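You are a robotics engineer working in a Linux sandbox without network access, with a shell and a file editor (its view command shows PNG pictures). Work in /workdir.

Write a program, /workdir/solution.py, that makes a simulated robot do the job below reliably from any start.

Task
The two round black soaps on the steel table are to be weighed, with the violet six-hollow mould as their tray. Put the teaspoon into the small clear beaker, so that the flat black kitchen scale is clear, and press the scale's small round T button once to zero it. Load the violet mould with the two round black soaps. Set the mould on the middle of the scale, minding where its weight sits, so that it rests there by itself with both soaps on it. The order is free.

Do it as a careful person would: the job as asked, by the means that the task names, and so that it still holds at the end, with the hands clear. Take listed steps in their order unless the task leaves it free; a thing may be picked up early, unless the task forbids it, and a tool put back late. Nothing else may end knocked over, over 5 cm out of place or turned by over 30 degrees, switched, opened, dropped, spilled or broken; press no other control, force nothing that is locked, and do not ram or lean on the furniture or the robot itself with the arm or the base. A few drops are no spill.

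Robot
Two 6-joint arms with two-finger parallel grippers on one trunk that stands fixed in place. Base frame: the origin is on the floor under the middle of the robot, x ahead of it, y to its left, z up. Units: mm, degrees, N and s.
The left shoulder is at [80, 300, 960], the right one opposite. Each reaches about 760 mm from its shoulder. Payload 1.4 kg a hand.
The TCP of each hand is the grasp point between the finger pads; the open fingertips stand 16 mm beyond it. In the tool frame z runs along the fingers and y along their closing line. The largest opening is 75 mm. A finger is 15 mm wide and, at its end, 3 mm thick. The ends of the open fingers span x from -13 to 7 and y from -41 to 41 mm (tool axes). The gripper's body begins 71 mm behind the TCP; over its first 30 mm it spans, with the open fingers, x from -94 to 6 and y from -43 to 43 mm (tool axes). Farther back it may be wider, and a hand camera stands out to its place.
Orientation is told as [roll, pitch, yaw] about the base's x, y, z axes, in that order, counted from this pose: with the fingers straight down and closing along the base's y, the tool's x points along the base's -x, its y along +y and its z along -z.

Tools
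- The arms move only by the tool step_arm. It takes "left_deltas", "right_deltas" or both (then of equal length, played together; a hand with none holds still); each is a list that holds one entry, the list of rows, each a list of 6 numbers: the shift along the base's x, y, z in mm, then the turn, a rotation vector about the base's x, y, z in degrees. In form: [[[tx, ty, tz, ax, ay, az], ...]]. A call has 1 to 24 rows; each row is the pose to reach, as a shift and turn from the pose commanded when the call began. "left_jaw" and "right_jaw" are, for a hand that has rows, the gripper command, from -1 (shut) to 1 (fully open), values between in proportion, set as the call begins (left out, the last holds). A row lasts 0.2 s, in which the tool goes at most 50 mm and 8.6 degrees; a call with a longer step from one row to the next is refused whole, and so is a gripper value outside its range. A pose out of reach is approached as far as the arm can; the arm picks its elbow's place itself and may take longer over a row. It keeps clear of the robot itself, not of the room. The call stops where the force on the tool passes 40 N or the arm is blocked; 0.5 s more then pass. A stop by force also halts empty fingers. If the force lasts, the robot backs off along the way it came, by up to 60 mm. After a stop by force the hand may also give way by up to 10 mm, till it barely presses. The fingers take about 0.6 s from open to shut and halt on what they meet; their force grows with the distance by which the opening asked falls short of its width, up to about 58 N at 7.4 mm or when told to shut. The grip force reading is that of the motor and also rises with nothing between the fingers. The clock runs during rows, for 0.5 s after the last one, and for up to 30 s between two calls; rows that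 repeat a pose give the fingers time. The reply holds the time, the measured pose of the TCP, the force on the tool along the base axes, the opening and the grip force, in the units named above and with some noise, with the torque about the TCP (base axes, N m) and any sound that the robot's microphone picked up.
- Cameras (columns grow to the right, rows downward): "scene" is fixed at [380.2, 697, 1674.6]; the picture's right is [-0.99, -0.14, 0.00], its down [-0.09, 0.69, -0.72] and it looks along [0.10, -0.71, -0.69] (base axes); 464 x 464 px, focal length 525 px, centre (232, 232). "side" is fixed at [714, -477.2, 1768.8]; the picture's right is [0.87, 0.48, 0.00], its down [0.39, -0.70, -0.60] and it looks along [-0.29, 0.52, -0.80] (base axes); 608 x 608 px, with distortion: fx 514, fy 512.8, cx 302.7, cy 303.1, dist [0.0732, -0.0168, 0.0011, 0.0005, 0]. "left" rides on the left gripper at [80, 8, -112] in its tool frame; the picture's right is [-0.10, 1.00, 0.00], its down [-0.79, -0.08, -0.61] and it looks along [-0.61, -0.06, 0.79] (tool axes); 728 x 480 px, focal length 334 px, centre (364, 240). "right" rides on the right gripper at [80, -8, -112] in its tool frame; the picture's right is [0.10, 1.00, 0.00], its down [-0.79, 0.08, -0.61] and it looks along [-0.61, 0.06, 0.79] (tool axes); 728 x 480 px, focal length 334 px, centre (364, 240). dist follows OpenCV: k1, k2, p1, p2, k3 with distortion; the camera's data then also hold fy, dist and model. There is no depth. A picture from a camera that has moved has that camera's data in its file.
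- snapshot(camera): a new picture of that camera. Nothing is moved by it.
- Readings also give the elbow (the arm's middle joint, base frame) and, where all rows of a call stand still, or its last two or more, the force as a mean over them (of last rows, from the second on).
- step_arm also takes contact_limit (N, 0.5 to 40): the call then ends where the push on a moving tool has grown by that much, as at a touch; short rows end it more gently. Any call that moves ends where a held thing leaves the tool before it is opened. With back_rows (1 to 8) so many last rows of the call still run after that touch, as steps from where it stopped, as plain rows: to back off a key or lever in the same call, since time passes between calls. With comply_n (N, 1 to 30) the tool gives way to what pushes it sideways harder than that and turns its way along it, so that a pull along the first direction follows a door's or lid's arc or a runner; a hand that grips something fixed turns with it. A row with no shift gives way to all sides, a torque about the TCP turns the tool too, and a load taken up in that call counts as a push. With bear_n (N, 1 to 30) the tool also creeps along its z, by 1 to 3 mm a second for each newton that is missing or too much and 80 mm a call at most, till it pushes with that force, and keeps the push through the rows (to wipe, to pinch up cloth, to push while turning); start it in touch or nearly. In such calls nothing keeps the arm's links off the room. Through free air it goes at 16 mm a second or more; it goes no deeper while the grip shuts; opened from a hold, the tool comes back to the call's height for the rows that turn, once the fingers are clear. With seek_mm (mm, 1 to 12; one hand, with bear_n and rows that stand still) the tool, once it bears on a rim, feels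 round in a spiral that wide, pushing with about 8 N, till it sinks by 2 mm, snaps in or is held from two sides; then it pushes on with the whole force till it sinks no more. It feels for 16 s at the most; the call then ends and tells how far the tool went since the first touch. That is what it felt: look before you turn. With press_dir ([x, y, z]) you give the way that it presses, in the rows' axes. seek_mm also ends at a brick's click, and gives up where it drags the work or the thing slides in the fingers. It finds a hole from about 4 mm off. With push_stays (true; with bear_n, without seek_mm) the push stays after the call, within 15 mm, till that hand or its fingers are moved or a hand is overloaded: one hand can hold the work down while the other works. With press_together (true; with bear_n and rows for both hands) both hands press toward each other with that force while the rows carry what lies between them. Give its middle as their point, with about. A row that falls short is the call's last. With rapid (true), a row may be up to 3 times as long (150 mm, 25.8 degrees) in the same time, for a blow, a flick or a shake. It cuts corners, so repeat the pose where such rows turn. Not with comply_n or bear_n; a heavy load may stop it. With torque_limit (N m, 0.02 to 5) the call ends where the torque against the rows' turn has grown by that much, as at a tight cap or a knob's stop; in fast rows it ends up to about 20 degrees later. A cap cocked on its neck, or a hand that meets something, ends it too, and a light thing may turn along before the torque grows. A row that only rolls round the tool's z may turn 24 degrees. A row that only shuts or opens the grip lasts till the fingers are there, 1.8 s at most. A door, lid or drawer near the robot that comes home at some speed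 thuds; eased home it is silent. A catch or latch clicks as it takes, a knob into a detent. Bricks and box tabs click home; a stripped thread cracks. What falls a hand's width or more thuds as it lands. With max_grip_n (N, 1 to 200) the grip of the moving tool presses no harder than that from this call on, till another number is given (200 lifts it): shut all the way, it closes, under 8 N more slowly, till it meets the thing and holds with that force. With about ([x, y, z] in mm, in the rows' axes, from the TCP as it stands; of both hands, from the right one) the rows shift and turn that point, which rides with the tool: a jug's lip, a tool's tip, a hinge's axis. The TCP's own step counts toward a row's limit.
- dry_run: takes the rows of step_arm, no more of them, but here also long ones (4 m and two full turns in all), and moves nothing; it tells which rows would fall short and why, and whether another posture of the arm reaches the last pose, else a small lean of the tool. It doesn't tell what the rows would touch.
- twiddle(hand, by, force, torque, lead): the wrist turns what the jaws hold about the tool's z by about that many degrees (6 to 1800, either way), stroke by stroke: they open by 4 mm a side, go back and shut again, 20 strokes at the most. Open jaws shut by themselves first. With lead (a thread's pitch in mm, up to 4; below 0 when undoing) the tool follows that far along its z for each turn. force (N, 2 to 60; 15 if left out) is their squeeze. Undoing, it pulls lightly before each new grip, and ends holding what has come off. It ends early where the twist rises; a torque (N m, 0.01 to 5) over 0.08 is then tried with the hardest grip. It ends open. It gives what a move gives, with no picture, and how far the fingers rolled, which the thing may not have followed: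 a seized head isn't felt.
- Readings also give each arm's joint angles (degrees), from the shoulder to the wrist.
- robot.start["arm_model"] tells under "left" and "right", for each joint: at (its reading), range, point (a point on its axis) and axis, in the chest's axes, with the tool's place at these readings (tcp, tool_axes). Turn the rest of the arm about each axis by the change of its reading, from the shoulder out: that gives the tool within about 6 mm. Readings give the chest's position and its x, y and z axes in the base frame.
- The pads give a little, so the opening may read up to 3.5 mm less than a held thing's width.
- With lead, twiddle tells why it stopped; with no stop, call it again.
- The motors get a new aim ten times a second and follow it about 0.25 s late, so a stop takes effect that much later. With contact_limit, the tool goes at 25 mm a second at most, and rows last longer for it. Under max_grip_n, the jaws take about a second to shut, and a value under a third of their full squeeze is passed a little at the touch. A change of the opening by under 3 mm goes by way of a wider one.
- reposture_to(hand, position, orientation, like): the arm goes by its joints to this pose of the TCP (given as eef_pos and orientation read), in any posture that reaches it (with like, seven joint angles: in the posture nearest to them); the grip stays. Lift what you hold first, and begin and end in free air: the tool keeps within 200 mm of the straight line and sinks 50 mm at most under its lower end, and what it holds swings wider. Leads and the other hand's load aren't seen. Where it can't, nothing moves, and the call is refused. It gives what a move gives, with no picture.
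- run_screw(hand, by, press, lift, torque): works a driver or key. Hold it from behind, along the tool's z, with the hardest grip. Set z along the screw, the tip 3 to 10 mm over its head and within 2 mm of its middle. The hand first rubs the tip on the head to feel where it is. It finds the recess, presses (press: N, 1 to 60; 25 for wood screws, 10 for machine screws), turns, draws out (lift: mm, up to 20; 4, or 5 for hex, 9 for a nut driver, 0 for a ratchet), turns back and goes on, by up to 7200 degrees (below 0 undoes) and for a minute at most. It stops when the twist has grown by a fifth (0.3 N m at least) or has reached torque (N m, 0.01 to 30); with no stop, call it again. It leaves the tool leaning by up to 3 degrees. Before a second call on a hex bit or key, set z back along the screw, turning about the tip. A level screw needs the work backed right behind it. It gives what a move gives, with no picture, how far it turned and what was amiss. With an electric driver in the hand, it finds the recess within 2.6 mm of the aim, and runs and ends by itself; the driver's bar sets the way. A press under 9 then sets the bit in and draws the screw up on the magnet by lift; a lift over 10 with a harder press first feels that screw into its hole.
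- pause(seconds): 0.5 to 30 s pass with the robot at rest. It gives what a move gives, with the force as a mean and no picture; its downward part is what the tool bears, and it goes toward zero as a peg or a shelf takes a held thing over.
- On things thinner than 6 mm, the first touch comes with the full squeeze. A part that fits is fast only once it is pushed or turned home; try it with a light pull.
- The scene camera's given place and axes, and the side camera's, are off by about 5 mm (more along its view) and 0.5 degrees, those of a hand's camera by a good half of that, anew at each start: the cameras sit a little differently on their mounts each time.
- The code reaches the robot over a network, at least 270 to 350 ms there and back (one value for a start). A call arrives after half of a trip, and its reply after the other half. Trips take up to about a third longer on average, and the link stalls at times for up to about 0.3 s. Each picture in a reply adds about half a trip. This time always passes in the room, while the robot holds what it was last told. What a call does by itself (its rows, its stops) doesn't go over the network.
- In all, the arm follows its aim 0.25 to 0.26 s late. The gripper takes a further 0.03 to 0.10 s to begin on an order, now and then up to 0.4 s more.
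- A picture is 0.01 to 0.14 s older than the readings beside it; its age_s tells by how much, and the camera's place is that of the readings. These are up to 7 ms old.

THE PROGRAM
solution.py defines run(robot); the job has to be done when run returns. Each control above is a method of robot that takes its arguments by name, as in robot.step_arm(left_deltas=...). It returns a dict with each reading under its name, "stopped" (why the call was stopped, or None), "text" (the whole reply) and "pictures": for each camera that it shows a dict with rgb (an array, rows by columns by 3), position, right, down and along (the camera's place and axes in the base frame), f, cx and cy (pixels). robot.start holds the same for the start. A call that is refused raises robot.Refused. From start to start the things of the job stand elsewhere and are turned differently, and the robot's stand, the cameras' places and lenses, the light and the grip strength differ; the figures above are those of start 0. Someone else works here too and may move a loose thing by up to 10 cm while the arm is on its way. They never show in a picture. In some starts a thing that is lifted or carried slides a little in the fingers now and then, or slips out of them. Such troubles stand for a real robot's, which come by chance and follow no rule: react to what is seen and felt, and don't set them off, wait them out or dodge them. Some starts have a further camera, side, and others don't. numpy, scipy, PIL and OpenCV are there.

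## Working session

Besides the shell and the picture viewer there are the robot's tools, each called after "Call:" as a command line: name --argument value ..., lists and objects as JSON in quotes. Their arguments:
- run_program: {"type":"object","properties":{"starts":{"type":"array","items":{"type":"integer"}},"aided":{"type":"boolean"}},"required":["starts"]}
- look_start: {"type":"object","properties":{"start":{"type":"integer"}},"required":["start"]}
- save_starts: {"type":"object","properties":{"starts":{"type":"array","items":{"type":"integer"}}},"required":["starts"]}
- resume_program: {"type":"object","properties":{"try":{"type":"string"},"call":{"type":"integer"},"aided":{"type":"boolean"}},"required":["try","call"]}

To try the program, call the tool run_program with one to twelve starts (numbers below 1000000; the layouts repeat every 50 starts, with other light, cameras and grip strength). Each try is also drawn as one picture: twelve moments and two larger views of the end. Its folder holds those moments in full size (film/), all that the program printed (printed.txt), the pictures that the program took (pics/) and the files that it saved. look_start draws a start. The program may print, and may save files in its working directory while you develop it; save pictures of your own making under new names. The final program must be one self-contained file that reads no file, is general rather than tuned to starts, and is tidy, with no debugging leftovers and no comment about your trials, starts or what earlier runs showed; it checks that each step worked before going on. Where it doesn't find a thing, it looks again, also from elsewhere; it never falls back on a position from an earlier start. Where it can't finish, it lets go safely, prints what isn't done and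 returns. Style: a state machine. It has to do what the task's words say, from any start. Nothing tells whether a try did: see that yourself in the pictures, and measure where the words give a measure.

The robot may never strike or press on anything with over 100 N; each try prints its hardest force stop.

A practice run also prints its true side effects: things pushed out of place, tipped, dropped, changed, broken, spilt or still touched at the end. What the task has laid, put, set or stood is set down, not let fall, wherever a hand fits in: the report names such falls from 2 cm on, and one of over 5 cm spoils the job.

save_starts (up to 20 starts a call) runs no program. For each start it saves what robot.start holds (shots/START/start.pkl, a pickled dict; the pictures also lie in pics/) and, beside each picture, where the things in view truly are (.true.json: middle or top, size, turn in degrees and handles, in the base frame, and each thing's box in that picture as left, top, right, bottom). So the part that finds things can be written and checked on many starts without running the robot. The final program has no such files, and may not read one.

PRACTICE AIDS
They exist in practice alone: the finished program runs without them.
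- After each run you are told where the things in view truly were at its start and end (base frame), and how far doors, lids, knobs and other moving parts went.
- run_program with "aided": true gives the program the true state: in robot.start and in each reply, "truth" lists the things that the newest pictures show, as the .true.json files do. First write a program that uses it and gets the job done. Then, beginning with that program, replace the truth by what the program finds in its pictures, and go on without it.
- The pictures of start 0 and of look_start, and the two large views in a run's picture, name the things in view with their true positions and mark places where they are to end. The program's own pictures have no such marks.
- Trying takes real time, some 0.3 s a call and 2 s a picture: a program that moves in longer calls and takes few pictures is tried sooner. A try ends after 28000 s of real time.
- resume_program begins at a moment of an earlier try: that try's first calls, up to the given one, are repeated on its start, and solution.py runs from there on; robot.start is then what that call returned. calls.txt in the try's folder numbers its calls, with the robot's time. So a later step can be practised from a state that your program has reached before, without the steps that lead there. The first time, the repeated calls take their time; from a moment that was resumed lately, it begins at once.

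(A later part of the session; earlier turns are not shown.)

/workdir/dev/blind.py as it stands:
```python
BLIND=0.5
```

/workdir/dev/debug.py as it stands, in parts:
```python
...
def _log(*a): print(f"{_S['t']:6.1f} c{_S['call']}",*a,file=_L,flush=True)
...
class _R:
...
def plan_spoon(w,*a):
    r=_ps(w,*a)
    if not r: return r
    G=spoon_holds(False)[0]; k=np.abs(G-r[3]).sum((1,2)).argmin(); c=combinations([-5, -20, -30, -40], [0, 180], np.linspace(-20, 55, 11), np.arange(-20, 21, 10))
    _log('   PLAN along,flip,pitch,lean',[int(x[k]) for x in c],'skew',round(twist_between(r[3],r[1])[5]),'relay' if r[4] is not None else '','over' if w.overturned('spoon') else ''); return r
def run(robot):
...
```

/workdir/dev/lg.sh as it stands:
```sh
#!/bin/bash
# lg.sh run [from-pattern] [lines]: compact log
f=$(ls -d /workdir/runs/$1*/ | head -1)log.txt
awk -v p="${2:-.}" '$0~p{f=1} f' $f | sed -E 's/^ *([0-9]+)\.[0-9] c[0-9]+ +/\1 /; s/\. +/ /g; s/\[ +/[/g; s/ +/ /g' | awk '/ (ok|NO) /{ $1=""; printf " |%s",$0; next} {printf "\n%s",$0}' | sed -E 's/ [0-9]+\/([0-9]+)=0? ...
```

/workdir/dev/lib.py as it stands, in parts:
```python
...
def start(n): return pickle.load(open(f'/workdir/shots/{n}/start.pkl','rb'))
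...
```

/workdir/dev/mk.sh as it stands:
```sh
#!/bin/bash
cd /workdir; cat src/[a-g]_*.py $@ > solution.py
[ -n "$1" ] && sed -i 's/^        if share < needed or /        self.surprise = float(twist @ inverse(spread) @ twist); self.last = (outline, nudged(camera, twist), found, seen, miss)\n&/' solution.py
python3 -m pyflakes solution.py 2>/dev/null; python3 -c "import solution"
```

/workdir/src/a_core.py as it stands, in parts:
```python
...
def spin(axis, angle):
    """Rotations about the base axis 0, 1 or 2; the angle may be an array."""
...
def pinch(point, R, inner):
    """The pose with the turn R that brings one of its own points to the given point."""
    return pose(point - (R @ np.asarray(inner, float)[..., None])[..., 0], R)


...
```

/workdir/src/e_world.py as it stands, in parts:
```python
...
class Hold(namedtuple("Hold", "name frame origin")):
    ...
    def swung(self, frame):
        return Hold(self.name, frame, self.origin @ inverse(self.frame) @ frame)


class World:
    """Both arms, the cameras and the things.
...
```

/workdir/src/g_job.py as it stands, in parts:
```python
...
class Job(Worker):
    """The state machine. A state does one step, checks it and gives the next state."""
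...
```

Call:
run_program --starts '[238,150,151,152,153,154,155,157,158,160]' --aided true

```text
start 238: the program ran to its end; ended at 125 s after 70 calls; force stops 0; side effects: none; picture: runs/042_start238/film.png
truly, at the start (base frame, mm): teaspoon middle [552.0, 87.0, 925.0], turned -113.0 degrees; lab beaker middle [491.0, 286.0, 947.0], turned 164.0 degrees; kitchen scale tare button middle [484.0, 45.0, 919.0], slid to -0.0 (shut 0.0, open 2.0); round charcoal soap middle [480.0, -330.0, 912.0], turned -90.0 degrees; left violet soap mould middle [520.0, -130.0, 915.0], turned 0.0 degrees; round charcoal soap middle [600.0, -330.0, 912.0], turned -90.0 degrees; kitchen scale pan top [588.0, 100.0, 918.0], turned -90.0 degrees; kitchen scale middle [570.0, 100.0, 909.0], turned -90.0 degrees
truly, at the end (base frame, mm): teaspoon middle [488.0, 284.0, 965.0], turned -171.0 degrees; lab beaker middle [481.0, 281.0, 947.0], turned 166.0 degrees; kitchen scale tare button middle [484.0, 45.0, 919.0], slid to -0.0 (shut 0.0, open 2.0); round charcoal soap middle [480.0, -330.0, 912.0], turned -90.0 degrees; left violet soap mould middle [520.0, -130.0, 915.0], turned 0.0 degrees; round charcoal soap middle [600.0, -330.0, 912.0], turned -90.0 degrees; kitchen scale pan top [588.0, 100.0, 918.0], turned -90.0 degrees; kitchen scale middle [570.0, 100.0, 909.0], turned -90.0 degrees; splash goggles middle [766.0, 491.0, 919.0], turned -87.0 degrees; jug of lye solution middle [840.0, 300.0, 972.0], turned 110.0 degrees
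truly, parts that move: kitchen scale tare button slides from 0 (shut) to 2 (open) mm: -0 at the start, -0 to -0 on the way, -0 at the end
Not done: loading the mould with both soaps
Not done: zeroing the scale
Not done: setting the mould on the middle of the scale
Not done: the last check

start 150: the program ran to its end; ended at 152 s after 80 calls; force stops 0; side effects: none; picture: runs/042_start150/film.png
truly, at the start (base frame, mm): teaspoon middle [582.0, 136.0, 925.0], turned 50.0 degrees; lab beaker middle [575.0, 327.0, 947.0], turned -67.0 degrees; kitchen scale tare button middle [484.0, 95.0, 919.0], slid to -0.0 (shut 0.0, open 2.0); round charcoal soap middle [480.0, -280.0, 912.0], turned -90.0 degrees; left violet soap mould middle [520.0, -80.0, 915.0], turned 0.0 degrees; round charcoal soap middle [600.0, -280.0, 912.0], turned -90.0 degrees; kitchen scale pan top [588.0, 150.0, 918.0], turned -90.0 degrees; kitchen scale middle [570.0, 150.0, 909.0], turned -90.0 degrees
truly, at the end (base frame, mm): teaspoon middle [591.0, 311.0, 969.0], turned 144.0 degrees; lab beaker middle [576.0, 326.0, 947.0], turned -67.0 degrees; kitchen scale tare button middle [484.0, 95.0, 919.0], slid to -0.0 (shut 0.0, open 2.0); round charcoal soap middle [480.0, -280.0, 912.0], turned -90.0 degrees; left violet soap mould middle [520.0, -80.0, 915.0], turned 0.0 degrees; round charcoal soap middle [600.0, -280.0, 912.0], turned -90.0 degrees; kitchen scale pan top [588.0, 150.0, 918.0], turned -90.0 degrees; kitchen scale middle [570.0, 150.0, 909.0], turned -90.0 degrees; jug of lye solution middle [840.0, 350.0, 972.0], turned 110.0 degrees; splash goggles middle [766.0, 541.0, 919.0], turned -87.0 degrees
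truly, parts that move: kitchen scale tare button slides from 0 (shut) to 2 (open) mm: -0 at the start, -0 to -0 on the way, -0 at the end
clear_scale: the left hand does not reach that far
Not done: loading the mould with both soaps
Not done: zeroing the scale
Not done: setting the mould on the middle of the scale
Not done: the last check

start 151: the program ran to its end; ended at 273 s after 133 calls; force stops 0; side effects: none; picture: runs/042_start151/film.png
truly, at the start (base frame, mm): teaspoon middle [622.0, 109.0, 925.0], turned -156.0 degrees; lab beaker middle [455.0, 442.0, 947.0], turned 13.0 degrees; kitchen scale tare button middle [484.0, 95.0, 919.0], slid to -0.0 (shut 0.0, open 2.0); round charcoal soap middle [480.0, -280.0, 912.0], turned -90.0 degrees; left violet soap mould middle [520.0, -80.0, 915.0], turned 0.0 degrees; round charcoal soap middle [600.0, -280.0, 912.0], turned -90.0 degrees; kitchen scale pan top [588.0, 150.0, 918.0], turned -90.0 degrees; kitchen scale middle [570.0, 150.0, 909.0], turned -90.0 degrees
truly, at the end (base frame, mm): teaspoon middle [462.0, 464.0, 972.0], turned -122.0 degrees; lab beaker middle [455.0, 442.0, 947.0], turned 13.0 degrees; kitchen scale tare button middle [484.0, 95.0, 919.0], slid to -0.0 (shut 0.0, open 2.0); round charcoal soap middle [480.0, -280.0, 912.0], turned -90.0 degrees; left violet soap mould middle [520.0, -80.0, 915.0], turned 0.0 degrees; round charcoal soap middle [600.0, -280.0, 912.0], turned -90.0 degrees; kitchen scale pan top [588.0, 150.0, 918.0], turned -90.0 degrees; kitchen scale middle [570.0, 150.0, 909.0], turned -90.0 degrees; splash goggles middle [766.0, 541.0, 919.0], turned -87.0 degrees
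truly, parts that move: kitchen scale tare button slides from 0 (shut) to 2 (open) mm: -0 at the start, -0 to -0 on the way, -0 at the end
insert_spoon: the beaker is out of reach with this grip
clear_scale: the spoon is not where it was
Not done: loading the mould with both soaps
Not done: zeroing the scale
Not done: setting the mould on the middle of the scale
Not done: the last check

start 152: the program ran to its end; ended at 175 s after 85 calls; force stops 0; side effects: teaspoon on the floor; picture: runs/042_start152/film.png
truly, at the start (base frame, mm): teaspoon middle [622.0, 128.0, 925.0], turned 119.0 degrees; lab beaker middle [452.0, 356.0, 947.0], turned -168.0 degrees; kitchen scale tare button middle [484.0, 45.0, 919.0], slid to -0.0 (shut 0.0, open 2.0); round charcoal soap middle [480.0, -330.0, 912.0], turned -90.0 degrees; left violet soap mould middle [520.0, -130.0, 915.0], turned 0.0 degrees; round charcoal soap middle [600.0, -330.0, 912.0], turned -90.0 degrees; kitchen scale pan top [588.0, 100.0, 918.0], turned -90.0 degrees; kitchen scale middle [570.0, 100.0, 909.0], turned -90.0 degrees
truly, at the end (base frame, mm): lab beaker middle [493.0, 357.0, 947.0], turned -166.0 degrees; kitchen scale tare button middle [484.0, 45.0, 919.0], slid to -0.0 (shut 0.0, open 2.0); round charcoal soap middle [480.0, -330.0, 912.0], turned -90.0 degrees; left violet soap mould middle [520.0, -130.0, 915.0], turned 0.0 degrees; round charcoal soap middle [600.0, -330.0, 912.0], turned -90.0 degrees; kitchen scale pan top [588.0, 100.0, 918.0], turned -90.0 degrees; kitchen scale middle [570.0, 100.0, 909.0], turned -90.0 degrees
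truly, parts that move: kitchen scale tare button slides from 0 (shut) to 2 (open) mm: -0 at the start, -0 to -0 on the way, -0 at the end
Not done: putting the spoon into the beaker: it does not show there
Not done: loading the mould with both soaps
Not done: zeroing the scale
Not done: setting the mould on the middle of the scale
Not done: the last check

start 153: the program ran to its end; ended at 243 s after 121 calls; force stops 0; side effects: none; picture: runs/042_start153/film.png
truly, at the start (base frame, mm): teaspoon middle [556.0, 98.0, 925.0], turned -174.0 degrees; lab beaker middle [467.0, 223.0, 947.0], turned -140.0 degrees; kitchen scale tare button middle [484.0, -5.0, 919.0], slid to -0.0 (shut 0.0, open 2.0); round charcoal soap middle [480.0, -380.0, 912.0], turned -90.0 degrees; left violet soap mould middle [520.0, -180.0, 915.0], turned 0.0 degrees; round charcoal soap middle [600.0, -380.0, 912.0], turned -90.0 degrees; kitchen scale pan top [588.0, 50.0, 918.0], turned -90.0 degrees; kitchen scale middle [570.0, 50.0, 909.0], turned -90.0 degrees
truly, at the end (base frame, mm): teaspoon middle [458.0, 203.0, 971.0], turned 68.0 degrees; lab beaker middle [467.0, 223.0, 947.0], turned -140.0 degrees; kitchen scale tare button middle [484.0, -5.0, 919.0], slid to -0.0 (shut 0.0, open 2.0); round charcoal soap middle [480.0, -380.0, 912.0], turned -90.0 degrees; left violet soap mould middle [520.0, -180.0, 915.0], turned 0.0 degrees; round charcoal soap middle [600.0, -380.0, 912.0], turned -90.0 degrees; kitchen scale pan top [588.0, 50.0, 918.0], turned -90.0 degrees; kitchen scale middle [570.0, 50.0, 909.0], turned -90.0 degrees; splash goggles middle [766.0, 441.0, 919.0], turned -87.0 degrees
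truly, parts that move: kitchen scale tare button slides from 0 (shut) to 2 (open) mm: -0 at the start, -0 to -0 on the way, -0 at the end
clear_scale: the right hand does not reach that far
Not done: loading the mould with both soaps
Not done: zeroing the scale
Not done: setting the mould on the middle of the scale
Not done: the last check

start 154: the program ran to its end; ended at 165 s after 84 calls; force stops 0; side effects: none; picture: runs/042_start154/film.png
truly, at the start (base frame, mm): teaspoon middle [612.0, 74.0, 925.0], turned 12.0 degrees; lab beaker middle [515.0, 307.0, 947.0], turned -51.0 degrees; kitchen scale tare button middle [484.0, 45.0, 919.0], slid to -0.0 (shut 0.0, open 2.0); round charcoal soap middle [480.0, -330.0, 912.0], turned -90.0 degrees; left violet soap mould middle [520.0, -130.0, 915.0], turned 0.0 degrees; round charcoal soap middle [600.0, -330.0, 912.0], turned -90.0 degrees; kitchen scale pan top [588.0, 100.0, 918.0], turned -90.0 degrees; kitchen scale middle [570.0, 100.0, 909.0], turned -90.0 degrees
truly, at the end (base frame, mm): teaspoon middle [510.0, 299.0, 964.0], turned 56.0 degrees; lab beaker middle [514.0, 307.0, 947.0], turned -51.0 degrees; kitchen scale tare button middle [484.0, 45.0, 919.0], slid to -0.0 (shut 0.0, open 2.0); round charcoal soap middle [480.0, -330.0, 912.0], turned -90.0 degrees; left violet soap mould middle [520.0, -130.0, 915.0], turned 0.0 degrees; round charcoal soap middle [600.0, -330.0, 912.0], turned -90.0 degrees; kitchen scale pan top [588.0, 100.0, 918.0], turned -90.0 degrees; kitchen scale middle [570.0, 100.0, 909.0], turned -90.0 degrees; splash goggles middle [766.0, 491.0, 919.0], turned -87.0 degrees; jug of lye solution middle [840.0, 300.0, 972.0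], turned 110.0 degrees
truly, parts that move: kitchen scale tare button slides from 0 (shut) to 2 (open) mm: -0 at the start, -0 to -0 on the way, -0 at the end
clear_scale: the left hand does not reach that far
clear_scale: the spoon is not where it was
Not done: loading the mould with both soaps
Not done: zeroing the scale
Not done: setting the mould on the middle of the scale
Not done: the last check

start 155: the program ran to its end; ended at 134 s after 75 calls; force stops 0; side effects: none; picture: runs/042_start155/film.png
truly, at the start (base frame, mm): teaspoon middle [553.0, 180.0, 925.0], turned -28.0 degrees; lab beaker middle [473.0, 423.0, 947.0], turned -124.0 degrees; kitchen scale tare button middle [484.0, 95.0, 919.0], slid to -0.0 (shut 0.0, open 2.0); round charcoal soap middle [480.0, -280.0, 912.0], turned -90.0 degrees; left violet soap mould middle [520.0, -80.0, 915.0], turned 0.0 degrees; round charcoal soap middle [600.0, -280.0, 912.0], turned -90.0 degrees; kitchen scale pan top [588.0, 150.0, 918.0], turned -90.0 degrees; kitchen scale middle [570.0, 150.0, 909.0], turned -90.0 degrees
truly, at the end (base frame, mm): teaspoon middle [477.0, 443.0, 970.0], turned -95.0 degrees; lab beaker middle [473.0, 424.0, 947.0], turned -124.0 degrees; kitchen scale tare button middle [484.0, 95.0, 919.0], slid to -0.0 (shut 0.0, open 2.0); round charcoal soap middle [480.0, -280.0, 912.0], turned -90.0 degrees; left violet soap mould middle [520.0, -80.0, 915.0], turned 0.0 degrees; round charcoal soap middle [600.0, -280.0, 912.0], turned -90.0 degrees; kitchen scale pan top [588.0, 150.0, 918.0], turned -90.0 degrees; kitchen scale middle [570.0, 150.0, 909.0], turned -90.0 degrees; splash goggles middle [766.0, 541.0, 919.0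], turned -87.0 degrees
truly, parts that move: kitchen scale tare button slides from 0 (shut) to 2 (open) mm: -0 at the start, -0 to -0 on the way, -0 at the end
clear_scale: the left hand does not reach that far
Not done: loading the mould with both soaps
Not done: zeroing the scale
Not done: setting the mould on the middle of the scale
Not done: the last check

start 157: the program ran to its end; ended at 131 s after 69 calls; force stops 0; side effects: none; picture: runs/042_start157/film.png
truly, at the start (base frame, mm): teaspoon middle [639.0, 108.0, 925.0], turned -54.0 degrees; lab beaker middle [523.0, 353.0, 947.0], turned 65.0 degrees; kitchen scale tare button middle [484.0, 45.0, 919.0], slid to -0.0 (shut 0.0, open 2.0); round charcoal soap middle [480.0, -330.0, 912.0], turned -90.0 degrees; left violet soap mould middle [520.0, -130.0, 915.0], turned 0.0 degrees; round charcoal soap middle [600.0, -330.0, 912.0], turned -90.0 degrees; kitchen scale pan top [588.0, 100.0, 918.0], turned -90.0 degrees; kitchen scale middle [570.0, 100.0, 909.0], turned -90.0 degrees
truly, at the end (base frame, mm): teaspoon middle [536.0, 374.0, 971.0], turned -130.0 degrees; lab beaker middle [523.0, 354.0, 947.0], turned 65.0 degrees; kitchen scale tare button middle [484.0, 45.0, 919.0], slid to -0.0 (shut 0.0, open 2.0); round charcoal soap middle [480.0, -330.0, 912.0], turned -90.0 degrees; left violet soap mould middle [520.0, -130.0, 915.0], turned 0.0 degrees; round charcoal soap middle [600.0, -330.0, 912.0], turned -90.0 degrees; kitchen scale pan top [588.0, 100.0, 918.0], turned -90.0 degrees; kitchen scale middle [570.0, 100.0, 909.0], turned -90.0 degrees; splash goggles middle [766.0, 491.0, 919.0], turned -87.0 degrees; jug of lye solution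 middle [840.0, 300.0, 972.0], turned 110.0 degrees
truly, parts that move: kitchen scale tare button slides from 0 (shut) to 2 (open) mm: -0 at the start, -0 to -0 on the way, -0 at the end; blender's run key slides from 0 (shut) to 2 (open) mm: -0 at the start, -0 to -0 on the way, -0 at the end
clear_scale: the left hand does not reach that far
Not done: loading the mould with both soaps
Not done: zeroing the scale
Not done: setting the mould on the middle of the scale
Not done: the last check

start 158: the program ran to its end; ended at 146 s after 78 calls; force stops 0; side effects: none; picture: runs/042_start158/film.png
truly, at the start (base frame, mm): teaspoon middle [598.0, 2.0, 925.0], turned -9.0 degrees; lab beaker middle [575.0, 334.0, 947.0], turned -14.0 degrees; kitchen scale tare button middle [484.0, -5.0, 919.0], slid to -0.0 (shut 0.0, open 2.0); round charcoal soap middle [480.0, -380.0, 912.0], turned -90.0 degrees; left violet soap mould middle [520.0, -180.0, 915.0], turned 0.0 degrees; round charcoal soap middle [600.0, -380.0, 912.0], turned -90.0 degrees; kitchen scale pan top [588.0, 50.0, 918.0], turned -90.0 degrees; kitchen scale middle [570.0, 50.0, 909.0], turned -90.0 degrees
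truly, at the end (base frame, mm): teaspoon middle [569.0, 331.0, 964.0], turned 6.0 degrees; lab beaker middle [575.0, 334.0, 947.0], turned -14.0 degrees; kitchen scale tare button middle [484.0, -5.0, 919.0], slid to -0.0 (shut 0.0, open 2.0); round charcoal soap middle [480.0, -380.0, 912.0], turned -90.0 degrees; left violet soap mould middle [520.0, -180.0, 915.0], turned 0.0 degrees; round charcoal soap middle [600.0, -380.0, 912.0], turned -90.0 degrees; kitchen scale pan top [588.0, 50.0, 918.0], turned -90.0 degrees; splash goggles middle [766.0, 441.0, 919.0], turned -87.0 degrees; kitchen scale middle [570.0, 50.0, 909.0], turned -90.0 degrees; jug of lye solution middle [840.0, 250.0, 972.0], turned 110.0 degrees; lid middle [880.0, 490.0, 1133.0], turned -70.0 degrees; bottle of olive oil middle [880.0, 490.0, 1019.0], turned -70.0 degrees
truly, parts that move: kitchen scale tare button slides from 0 (shut) to 2 (open) mm: -0 at the start, -0 to -0 on the way, -0 at the end
clear_scale: the left hand does not reach that far
Not done: loading the mould with both soaps
Not done: zeroing the scale
Not done: setting the mould on the middle of the scale
Not done: the last check

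start 160: the program ran to its end; ended at 264 s after 132 calls; force stops 0; side effects: none; picture: runs/042_start160/film.png
truly, at the start (base frame, mm): teaspoon middle [596.0, 73.0, 925.0], turned -169.0 degrees; lab beaker middle [612.0, 354.0, 947.0], turned 35.0 degrees; kitchen scale tare button middle [534.0, 45.0, 919.0], slid to -0.0 (shut 0.0, open 2.0); round charcoal soap middle [530.0, -330.0, 912.0], turned -90.0 degrees; left violet soap mould middle [570.0, -130.0, 915.0], turned 0.0 degrees; round charcoal soap middle [650.0, -330.0, 912.0], turned -90.0 degrees; kitchen scale pan top [638.0, 100.0, 918.0], turned -90.0 degrees; kitchen scale middle [620.0, 100.0, 909.0], turned -90.0 degrees; splash goggles middle [816.0, 491.0, 919.0], turned -87.0 degrees
truly, at the end (base frame, mm): teaspoon middle [619.0, 361.0, 964.0], turned -142.0 degrees; lab beaker middle [611.0, 356.0, 947.0], turned 35.0 degrees; kitchen scale tare button middle [534.0, 45.0, 919.0], slid to -0.0 (shut 0.0, open 2.0); round charcoal soap middle [530.0, -330.0, 912.0], turned -90.0 degrees; left violet soap mould middle [570.0, -130.0, 915.0], turned 0.0 degrees; round charcoal soap middle [650.0, -330.0, 912.0], turned -90.0 degrees; kitchen scale pan top [638.0, 100.0, 918.0], turned -90.0 degrees; kitchen scale middle [620.0, 100.0, 909.0], turned -90.0 degrees; splash goggles middle [816.0, 491.0, 919.0], turned -87.0 degrees; jug of lye solution middle [890.0, 300.0, 972.0], turned 110.0 degrees
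truly, parts that move: kitchen scale tare button slides from 0 (shut) to 2 (open) mm: -0 at the start, -0 to -0 on the way, -0 at the end; blender's run key slides from 0 (shut) to 2 (open) mm: -0 at the start, -0 to -0 on the way, -0 at the end
insert_spoon: the beaker is out of reach with this grip
clear_scale: the spoon is not where it was
Not done: loading the mould with both soaps
Not done: zeroing the scale
Not done: setting the mould on the middle of the scale
Not done: the last check
```

```bash
cd /workdir; for d in runs/042_start*; do echo "$d: $(grep -E 'SWING|SWUNG|not swung|in beaker|recover|spot_spoon|PLAN|Error' $d/log.txt | sed -E 's/^ *([0-9]+)\.[0-9] c[0-9]+ +/\1 /; s/along,flip,pitch,lean//; s/array//; s/ +/ /g' | cut -c1-110 | tr '\n' '|')"; done
```

```text
runs/042_start150: 40 PLAN [-20, 180, -20, -10] skew 0 |66 !! SWING -36 blind|70 ===== recover the left hand does not reach that far|92 PLAN [-20, 180, -5, -20] skew 0 |132 not swung bowl [ 572.8 328.1 1037.6] [([ 574.6, 324. , 1033.8])]|151 in beaker True 0.356|
runs/042_start151: 43 PLAN [-5, 180, 47, 0] skew -15 relay |85 PLAN [-30, 180, 10, 10] skew 0 |110 !! SWING -36 seeing|118 ===== recover the beaker is out of reach with this grip|141 PLAN [-30, 180, 17, 10] skew 0 |153 ===== recover the spoon is not where it was|163 PLAN [-20, 180, 40, 0] skew 0 relay |211 PLAN [-20, 180, -5, 20] skew 0 |251 not swung bowl [ 461.1 441.5 1042.3] [([ 460.2, 448.6, 1038.3])]|272 in beaker True 0.341|
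runs/042_start152: 40 PLAN [-5, 180, 47, 0] skew 15 relay |85 PLAN [-30, 180, 17, 10] skew 0 |108 !! SWING -36 blind|120 SWUNG bowl [ 428.5 355.1 1067.5] [([ 415.6, 353.5, 1068.1])]|137 in beaker False 0.027|158 spot_spoon False|174 spot_spoon False|
runs/042_start153: 40 PLAN [-40, 180, 40, 0] skew 0 relay |85 PLAN [-20, 180, -12, -20] skew 0 |109 !! SWING -36 seeing|113 ===== recover the right hand does not reach that far|133 PLAN [-5, 0, 40, -10] skew -30 relay |187 PLAN [-20, 180, -20, -20] skew 0 |224 not swung bowl [ 470.6 217.2 1041.4] [([ 468. , 215. , 1039.3])]|242 in beaker True 0.298|
runs/042_start154: 42 PLAN [-30, 0, 40, 0] skew 0 |68 !! SWING 36 blind|68 ===== recover the left hand does not reach that far|89 PLAN [-30, 0, 40, 0] skew 0 |99 ===== recover the spoon is not where it was|110 PLAN [-30, 0, 40, -10] skew 0 |144 not swung bowl [ 510.9 308.1 1046.9] [([ 519. , 307. , 1044.5])]|163 in beaker True 0.380|
runs/042_start155: 39 PLAN [-30, 0, 40, 0] skew 0 |61 !! SWING 36 blind|65 ===== recover the left hand does not reach that far|83 PLAN [-40, 0, 25, 0] skew 0 |115 not swung bowl [ 486.5 421.1 1042.1] [([ 475. , 423.1, 1048. ])]|133 in beaker True 0.411|
runs/042_start157: 41 PLAN [-30, 0, 40, 10] skew 0 |61 !! SWING 36 blind|61 ===== recover the left hand does not reach that far|78 PLAN [-20, 180, -20, 20] skew 0 |111 not swung bowl [ 531.9 351.6 1045.4] [([ 530., 356., 1046.])]|129 in beaker True 0.351|
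runs/042_start158: 40 PLAN [-40, 0, 40, 0] skew 0 |65 !! SWING 36 seeing|65 ===== recover the left hand does not reach that far|85 PLAN [-40, 0, 40, 0] skew 0 |124 not swung bowl [ 574.6 331.8 1046. ] [([ 578.9, 330.5, 1051.1])]|145 in beaker True 0.435|
runs/042_start160: 42 PLAN [-20, 180, 40, 10] skew 0 relay |84 PLAN [-20, 180, 10, 20] skew 0 |109 !! SWING -36 seeing|116 ===== recover the beaker is out of reach with this grip|138 PLAN [-30, 180, 17, 20] skew 0 |151 ===== recover the spoon is not where it was|159 PLAN [-5, 180, 47, 10] skew -15 relay |207 PLAN [-20, 180, 10, 20] skew 0 |244 not swung bowl [ 605.4 357.1 1037.6] [([ 610.3, 355.8, 1031. ])]|263 in beaker True 0.587|
runs/042_start238: 40 PLAN [-20, 180, -12, 20] skew 0 |69 !! SWING -36 seeing|80 not swung bowl [ 487.4 287.1 1044.5] [([ 467.8, 278.2, 1048.8])]|124 in beaker True 0.263|
```

```bash
cd /workdir; dev/lg.sh 042_start151 SWING 36; echo; echo; dev/lg.sh 042_start152 SWING 40
```

```text
110 !! SWING -36 seeing
112 l 4r [528 183 937.] tilt 24 miss [0.5 -1 2.6] 0.5 w 2.1 F 5 mg 14 T
114 l 4r [527 181 939.] tilt 36 miss [1.1 -1.6 5.2] 0.7 w 2.2 F 4 mg 19 T
116 l 4r [528 179 938.] tilt 47 miss [2.7 -2 6.4] 0.8 w 1.8 F 4 mg 24 T
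118 l 3r [527 177 958.] tilt 47 miss [-1 -1.3 -4.8] 0.6 w 1.8 F 2 mg 24 
118 ===== insert_spoon 
118 ===== recover the beaker is out of reach with this grip
122 l 17r [530 187 962.] tilt 15 miss [-0.2 -0.3 6.8] 0.9 w 1.8 F 5 mg 4 
122 -- set_down left
124 l 1r [529 188 965.] tilt 14 miss [-1.7 0.6 3 ] 0.1 w 1.8 F 12 mg 8 
126 l 8r [534 185 949.] tilt 16 miss [4.1 -1.6 14.4] 2.0 w 1.8 F 6 mg 9 T [0 0.8 1.6 -0.4 -0.2 -0 ] [0 0.3 0.4 -0.4 -0.1 0.1]
128 l 5r [537 185 945.] tilt 17 miss [7 -1.6 11.8] 2.5 w 1.9 F 5 mg 12 T [-0 0.8 1.1 0.6 -0.1 0.1] [0 0.6 0.4 0.3 -0.3 0.2]
130 l jaw 26 -> 26.0
133 l 4r [534 186 990.] tilt 15 miss [1.5 0.2 2.1] 0.2 w 26.1 F 13 mg 4 
134 l 4r [466 203 1032.] tilt 14 miss [-1.5 0.5 -7.7] 1.0 w 26.1 F 4 mg 4 
137 l 7r [290 337 1068.] tilt 14 miss [-1.6 -0.6 0.1] 0.5 w 75.2 F 2 mg 4 
137 pic 20 scene
137 pic 21 side | ok mould n272 .88 s0 [2.6 -2.5] -0 | ok scale n133 .80 s2 [5 -2.7] 0 | ok soap 1 n52 1.00 s0 [1.4 -3.2] | ok soap 2 n52 1.00 s0 [2.2 -2.2] | ok beaker n105 .60 s0 [5.5 -1 ] | ok mould n311 1.00 s0 [2.8 -2.4] -0 | ok scale n134 .68 s1 [4.8 -2.
137 ===== seek_spoon 
141 l 8r [430 192 1059.] tilt 24 miss [0.5 -0.6 -3 ] 0.7 w 75.2 F 4 mg 3 
141 pic 22 left | ok mould n269 .99 s0 [2.9 -2.1] -0 | ok scale n156 .81 s2 [4.9 -2.3] 0 | ok soap 1 n53 .75 s0 [1.8 -2.8] | NO soap 2 n24 .96 s0 [2.6 -1.9]
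141 cand spoon [(0.7, [514.0, 177.0, 918.0]), (0.52, [523.0, 177.0, 918.0]), (0.47, [562.0, 191.0, 918.0])] | ok spoon n100 .82 s0 [5.1 -3 ] 2
141 ===== clear_scale 
141 PLAN along,flip,pitch,lean [-30, 180, 17, 10] skew 0 
141 -- take left spoon
153 l 5r [537 184 983.] tilt 20 miss [-1.4 -0.1 -1.3] 0.4 w 51.1 F 12 mg 5 
153 pic 23 left | ok mould n49 1.00 s3 [3 -1.9] -0 | ok scale n119 .90 s3 [4.9 -2.2] 0 | NO spoon n74 .09 s0 [-46.9 34 ] -2 | NO spoon n75 .13 s0 [-46.9 34 ] -2
153 ===== recover the spoon is not where it was
156 l 4r [500 193 1030.] tilt 20 miss [1.5 0.6 -3.4] 0.3 w 26.8 F 11 mg 4 
159 l 8r [291 339 1068.] tilt 15 miss [-0.6 1.1 -0 ] 0.5 w 75.0 F 3 mg 4 
159 pic 24 scene
159 pic 25 side | ok mould n275 .86 s0 [3 -1.9] -0 | ok scale n133 .84 s1 [5.1 -2.2] 0 | ok soap 1 n52 1.00 s0 [2 -2.7] | ok soap 2 n52 1.00 s0 [2.8 -1.7] | ok beaker n105 .58 s0 [5.5 -0.6] | ok mould n311 1.00 s0 [3.1 -1.9] -0 | ok scale n134 .72 s2 [5 -1.9] 
159 ===== seek_spoon 
163 l 8r [433 196 1063.] tilt 25 miss [-0.3 -1 0.5] 0.4 w 75.0 F 5 mg 2 
163 pic 26 left | ok mould n270 1.00 s0 [3.3 -1.7] -0 | ok scale n157 .89 s2 [5 -1.9] 0 | ok soap 1 n53 .74 s0 [2.3 -2.4] | NO soap 2 n20 .95 s0 [3 -1.5]



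108 !! SWING -36 blind
110 l 4r [536 143 939.] tilt 32 miss [1.7 0.3 3.4] 0.7 w 6.7 F 5 mg 14 T
112 l 4r [535 141 939.] tilt 44 miss [2.9 -0.4 4.4] 1.0 w 6.7 F 3 mg 22 T
114 l 4r [535 139 941.] tilt 56 miss [4.3 -1.1 8.7] 1.5 w 6.8 F 9 mg 27 T
115 l 3r [535 140 968.] tilt 57 miss [0.1 0.6 1.6] 0.5 w 6.8 F 2 mg 29 
115 ===== insert_spoon 
120 l 16r [476 358 1118.] tilt 88 miss [1.2 1.5 2.1] 0.5 w 6.8 F 2 mg 18 
120 pic 20 scene
120 pic 21 side
120 SWUNG bowl [428.5 355.1 1067.5] [array([415.6, 353.5, 1068.1])] | ok beaker n105 .90 s0 [7.2 0.8]
122 l 1r [475 357 1117.] tilt 88 miss [0.2 0.5 0.9] 0.4 w 6.8 F 3 mg 18 
125 l 10r [470 357 1008.] tilt 88 miss [0.6 0.7 1.6] 0.5 w 6.8 F 3 mg 10 
126 l 1r [470 357 1004.] tilt 87 miss [0.5 0.7 -1.5] 0.2 w 6.8 F 2 mg 10 T
128 !! None ['heard: thud']
128 l jaw 32 -> 31.8
131 l 7r [417 354 1037.] tilt 88 miss [2.5 1.8 0.5] 0.3 w 31.8 F 4 mg 8 
131 ===== check_beaker 
134 l 13r [294 340 1067.] tilt 17 miss [-3.9 -1.6 -4.3] 0.2 w 75.0 F 5 mg 2 
134 pic 22 scene
134 pic 23 side
134 -- find beaker
137 l 3r [376 347 1089.] tilt 25 miss [-1 1.5 1.4] 0.5 w 75.0 F 1 mg 6 
137 pic 24 left | ok mould n32 1.00 s1 [9.6 -0.5] 0 | ok scale n126 .94 s3 [11.9 -1.4] 0 | NO beaker n105 .07 s0 [-33.7 -0.2]
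137 cand beaker [(0.75, [502.0, 356.0, 900.0]), (0.74, [502.0, 356.0, 900.0]), (0.09, [422.0, 204.0, 900.0])] | ok beaker n105 .89 s0 [9 -0.4]
137 in beaker False 0.027
137 ===== seek_spoon 
141 l 11r [492 132 1038.] tilt 30 miss [-1.9 -0.4 -0.9] 0.3 w 75.0 F 6 mg 2 
141 pic 25 left | ok mould n270 .99 s1 [9.6 -0.4] 0 | ok scale n166 .92 s1 [12 -1.5] 0 | NO soap 1 n17 .82 s0 [9.8 -0.9] | ok soap 2 n52 .67 s0 [9 -1.2]
141 cand spoon [(0.47, [531.0, 18.0, 918.0]), (0.46, [552.0, 0.0, 900.0]), (0.42, [590.0, 17.0, 918.0])]
148 l 3r [510 152 1040.] tilt 30 miss [4.5 -2.4 1.8] 0.5 w 75.0 F 8 mg 11 
148 pic 26 left | ok mould n271 .83 s6 [9.7 -0.5] 0 | ok scale n136 .93 s1 [12 -1.5] 0 | NO soap 1 n52 .29 s0 [9.9 -0.9] | NO soap 2 n51 .45 s0 [9 -1.2]
148 cand spoon [(0.43, [607.0, 18.0, 918.0]), (0.43, [567.0, -1.0, 900.0]), (0.35, [505.0, 66.0, 918.0])]
158 l 13r [300 341 1069.] tilt 17 miss [2.2 -0.7 -2.9] 0.3 w 75.0 F 3 mg 2 
158 pic 27 scene
158 pic 28 side
158 spot_spoon False
164 l 12r [490 106 1034.] tilt 30 miss [2 -2.7 -3.9] 0.3 w 75.0 F 4 mg 2 
164 pic 29 left | ok mould n210 .98 s2 [9.7 -0.5] 0 | ok scale n166 .93 s6 [12.1 -1.6] 0 | NO soap 2 n21 .81 s0 [9 -1.3]
164 cand spoon [(0.49, [523.0, 14.0, 918.0]), (0.49, [538.0, 0.0, 900.0]), (0.49, [522.0, 14.0, 918.0])]
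```

```bash
cd /workdir/dev; cat > swing2.py <<'E'

import os
_rng2=np.random.default_rng(int.from_bytes(os.urandom(4),'little')); _todo=[1]; _blind=[_rng2.random()<BLIND]
_pi=plan_insertion
def plan_insertion(w,arm):
    if _todo:
        h=arm.held
        for x in _rng2.permutation([-35,35]).tolist()+[-28,28]:
            arm.held=h.swung(pinch(12*Z,spin(1,x),12*Z)@h.frame)
            try: r=_pi(w,arm)
            except Setback: arm.held=h; continue
            _todo.pop(); _log('   !! SWING',x,'blind' if _blind[0] else 'seeing',list(w.fixed)); return r
    return _pi(w,arm)
_hs=World.spoon_has_swung
def _hs2(w,a):
    if _blind[0] and not _todo:
        _blind[0]=False; h=a.held; _hs(w,a); a.held=h; return False
    return _hs(w,a)
World.spoon_has_swung=_hs2
Job.load_soap=lambda s:None
if _rng2.random()<.35:
    _ri=_R.__init__
    def _init(s,r):
        _ri(s,r); s.start=dict(r.start); s.start['pictures']={k:v for k,v in r.start['pictures'].items() if k!='side'}
    _R.__init__=_init
E
echo 'BLIND=0.35' > blind.py; ./mk.sh dev/debug.py dev/blind.py dev/swing2.py; cat > sw.sh <<'E'
cd /workdir; for d in runs/$1_start*; do echo "${d#runs/}: $(grep -E 'SWING|SWUNG|not swung|in beaker|recover|spot_spoon|Error|thud|make_room' $d/log.txt | sed -E 's/^ *([0-9]+)\.[0-9] c[0-9]+ +/\1 /; s/along,flip,pitch,lean//; s/array//; s/ +/ /g; s/([0-9])\.[0-9]? *([],)]| )/\1\2/g' | cut -c1-90 | tr '\n' '|' | cut -c1-900)"; done; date
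E
chmod +x sw.sh
```

```text
(no output)
```

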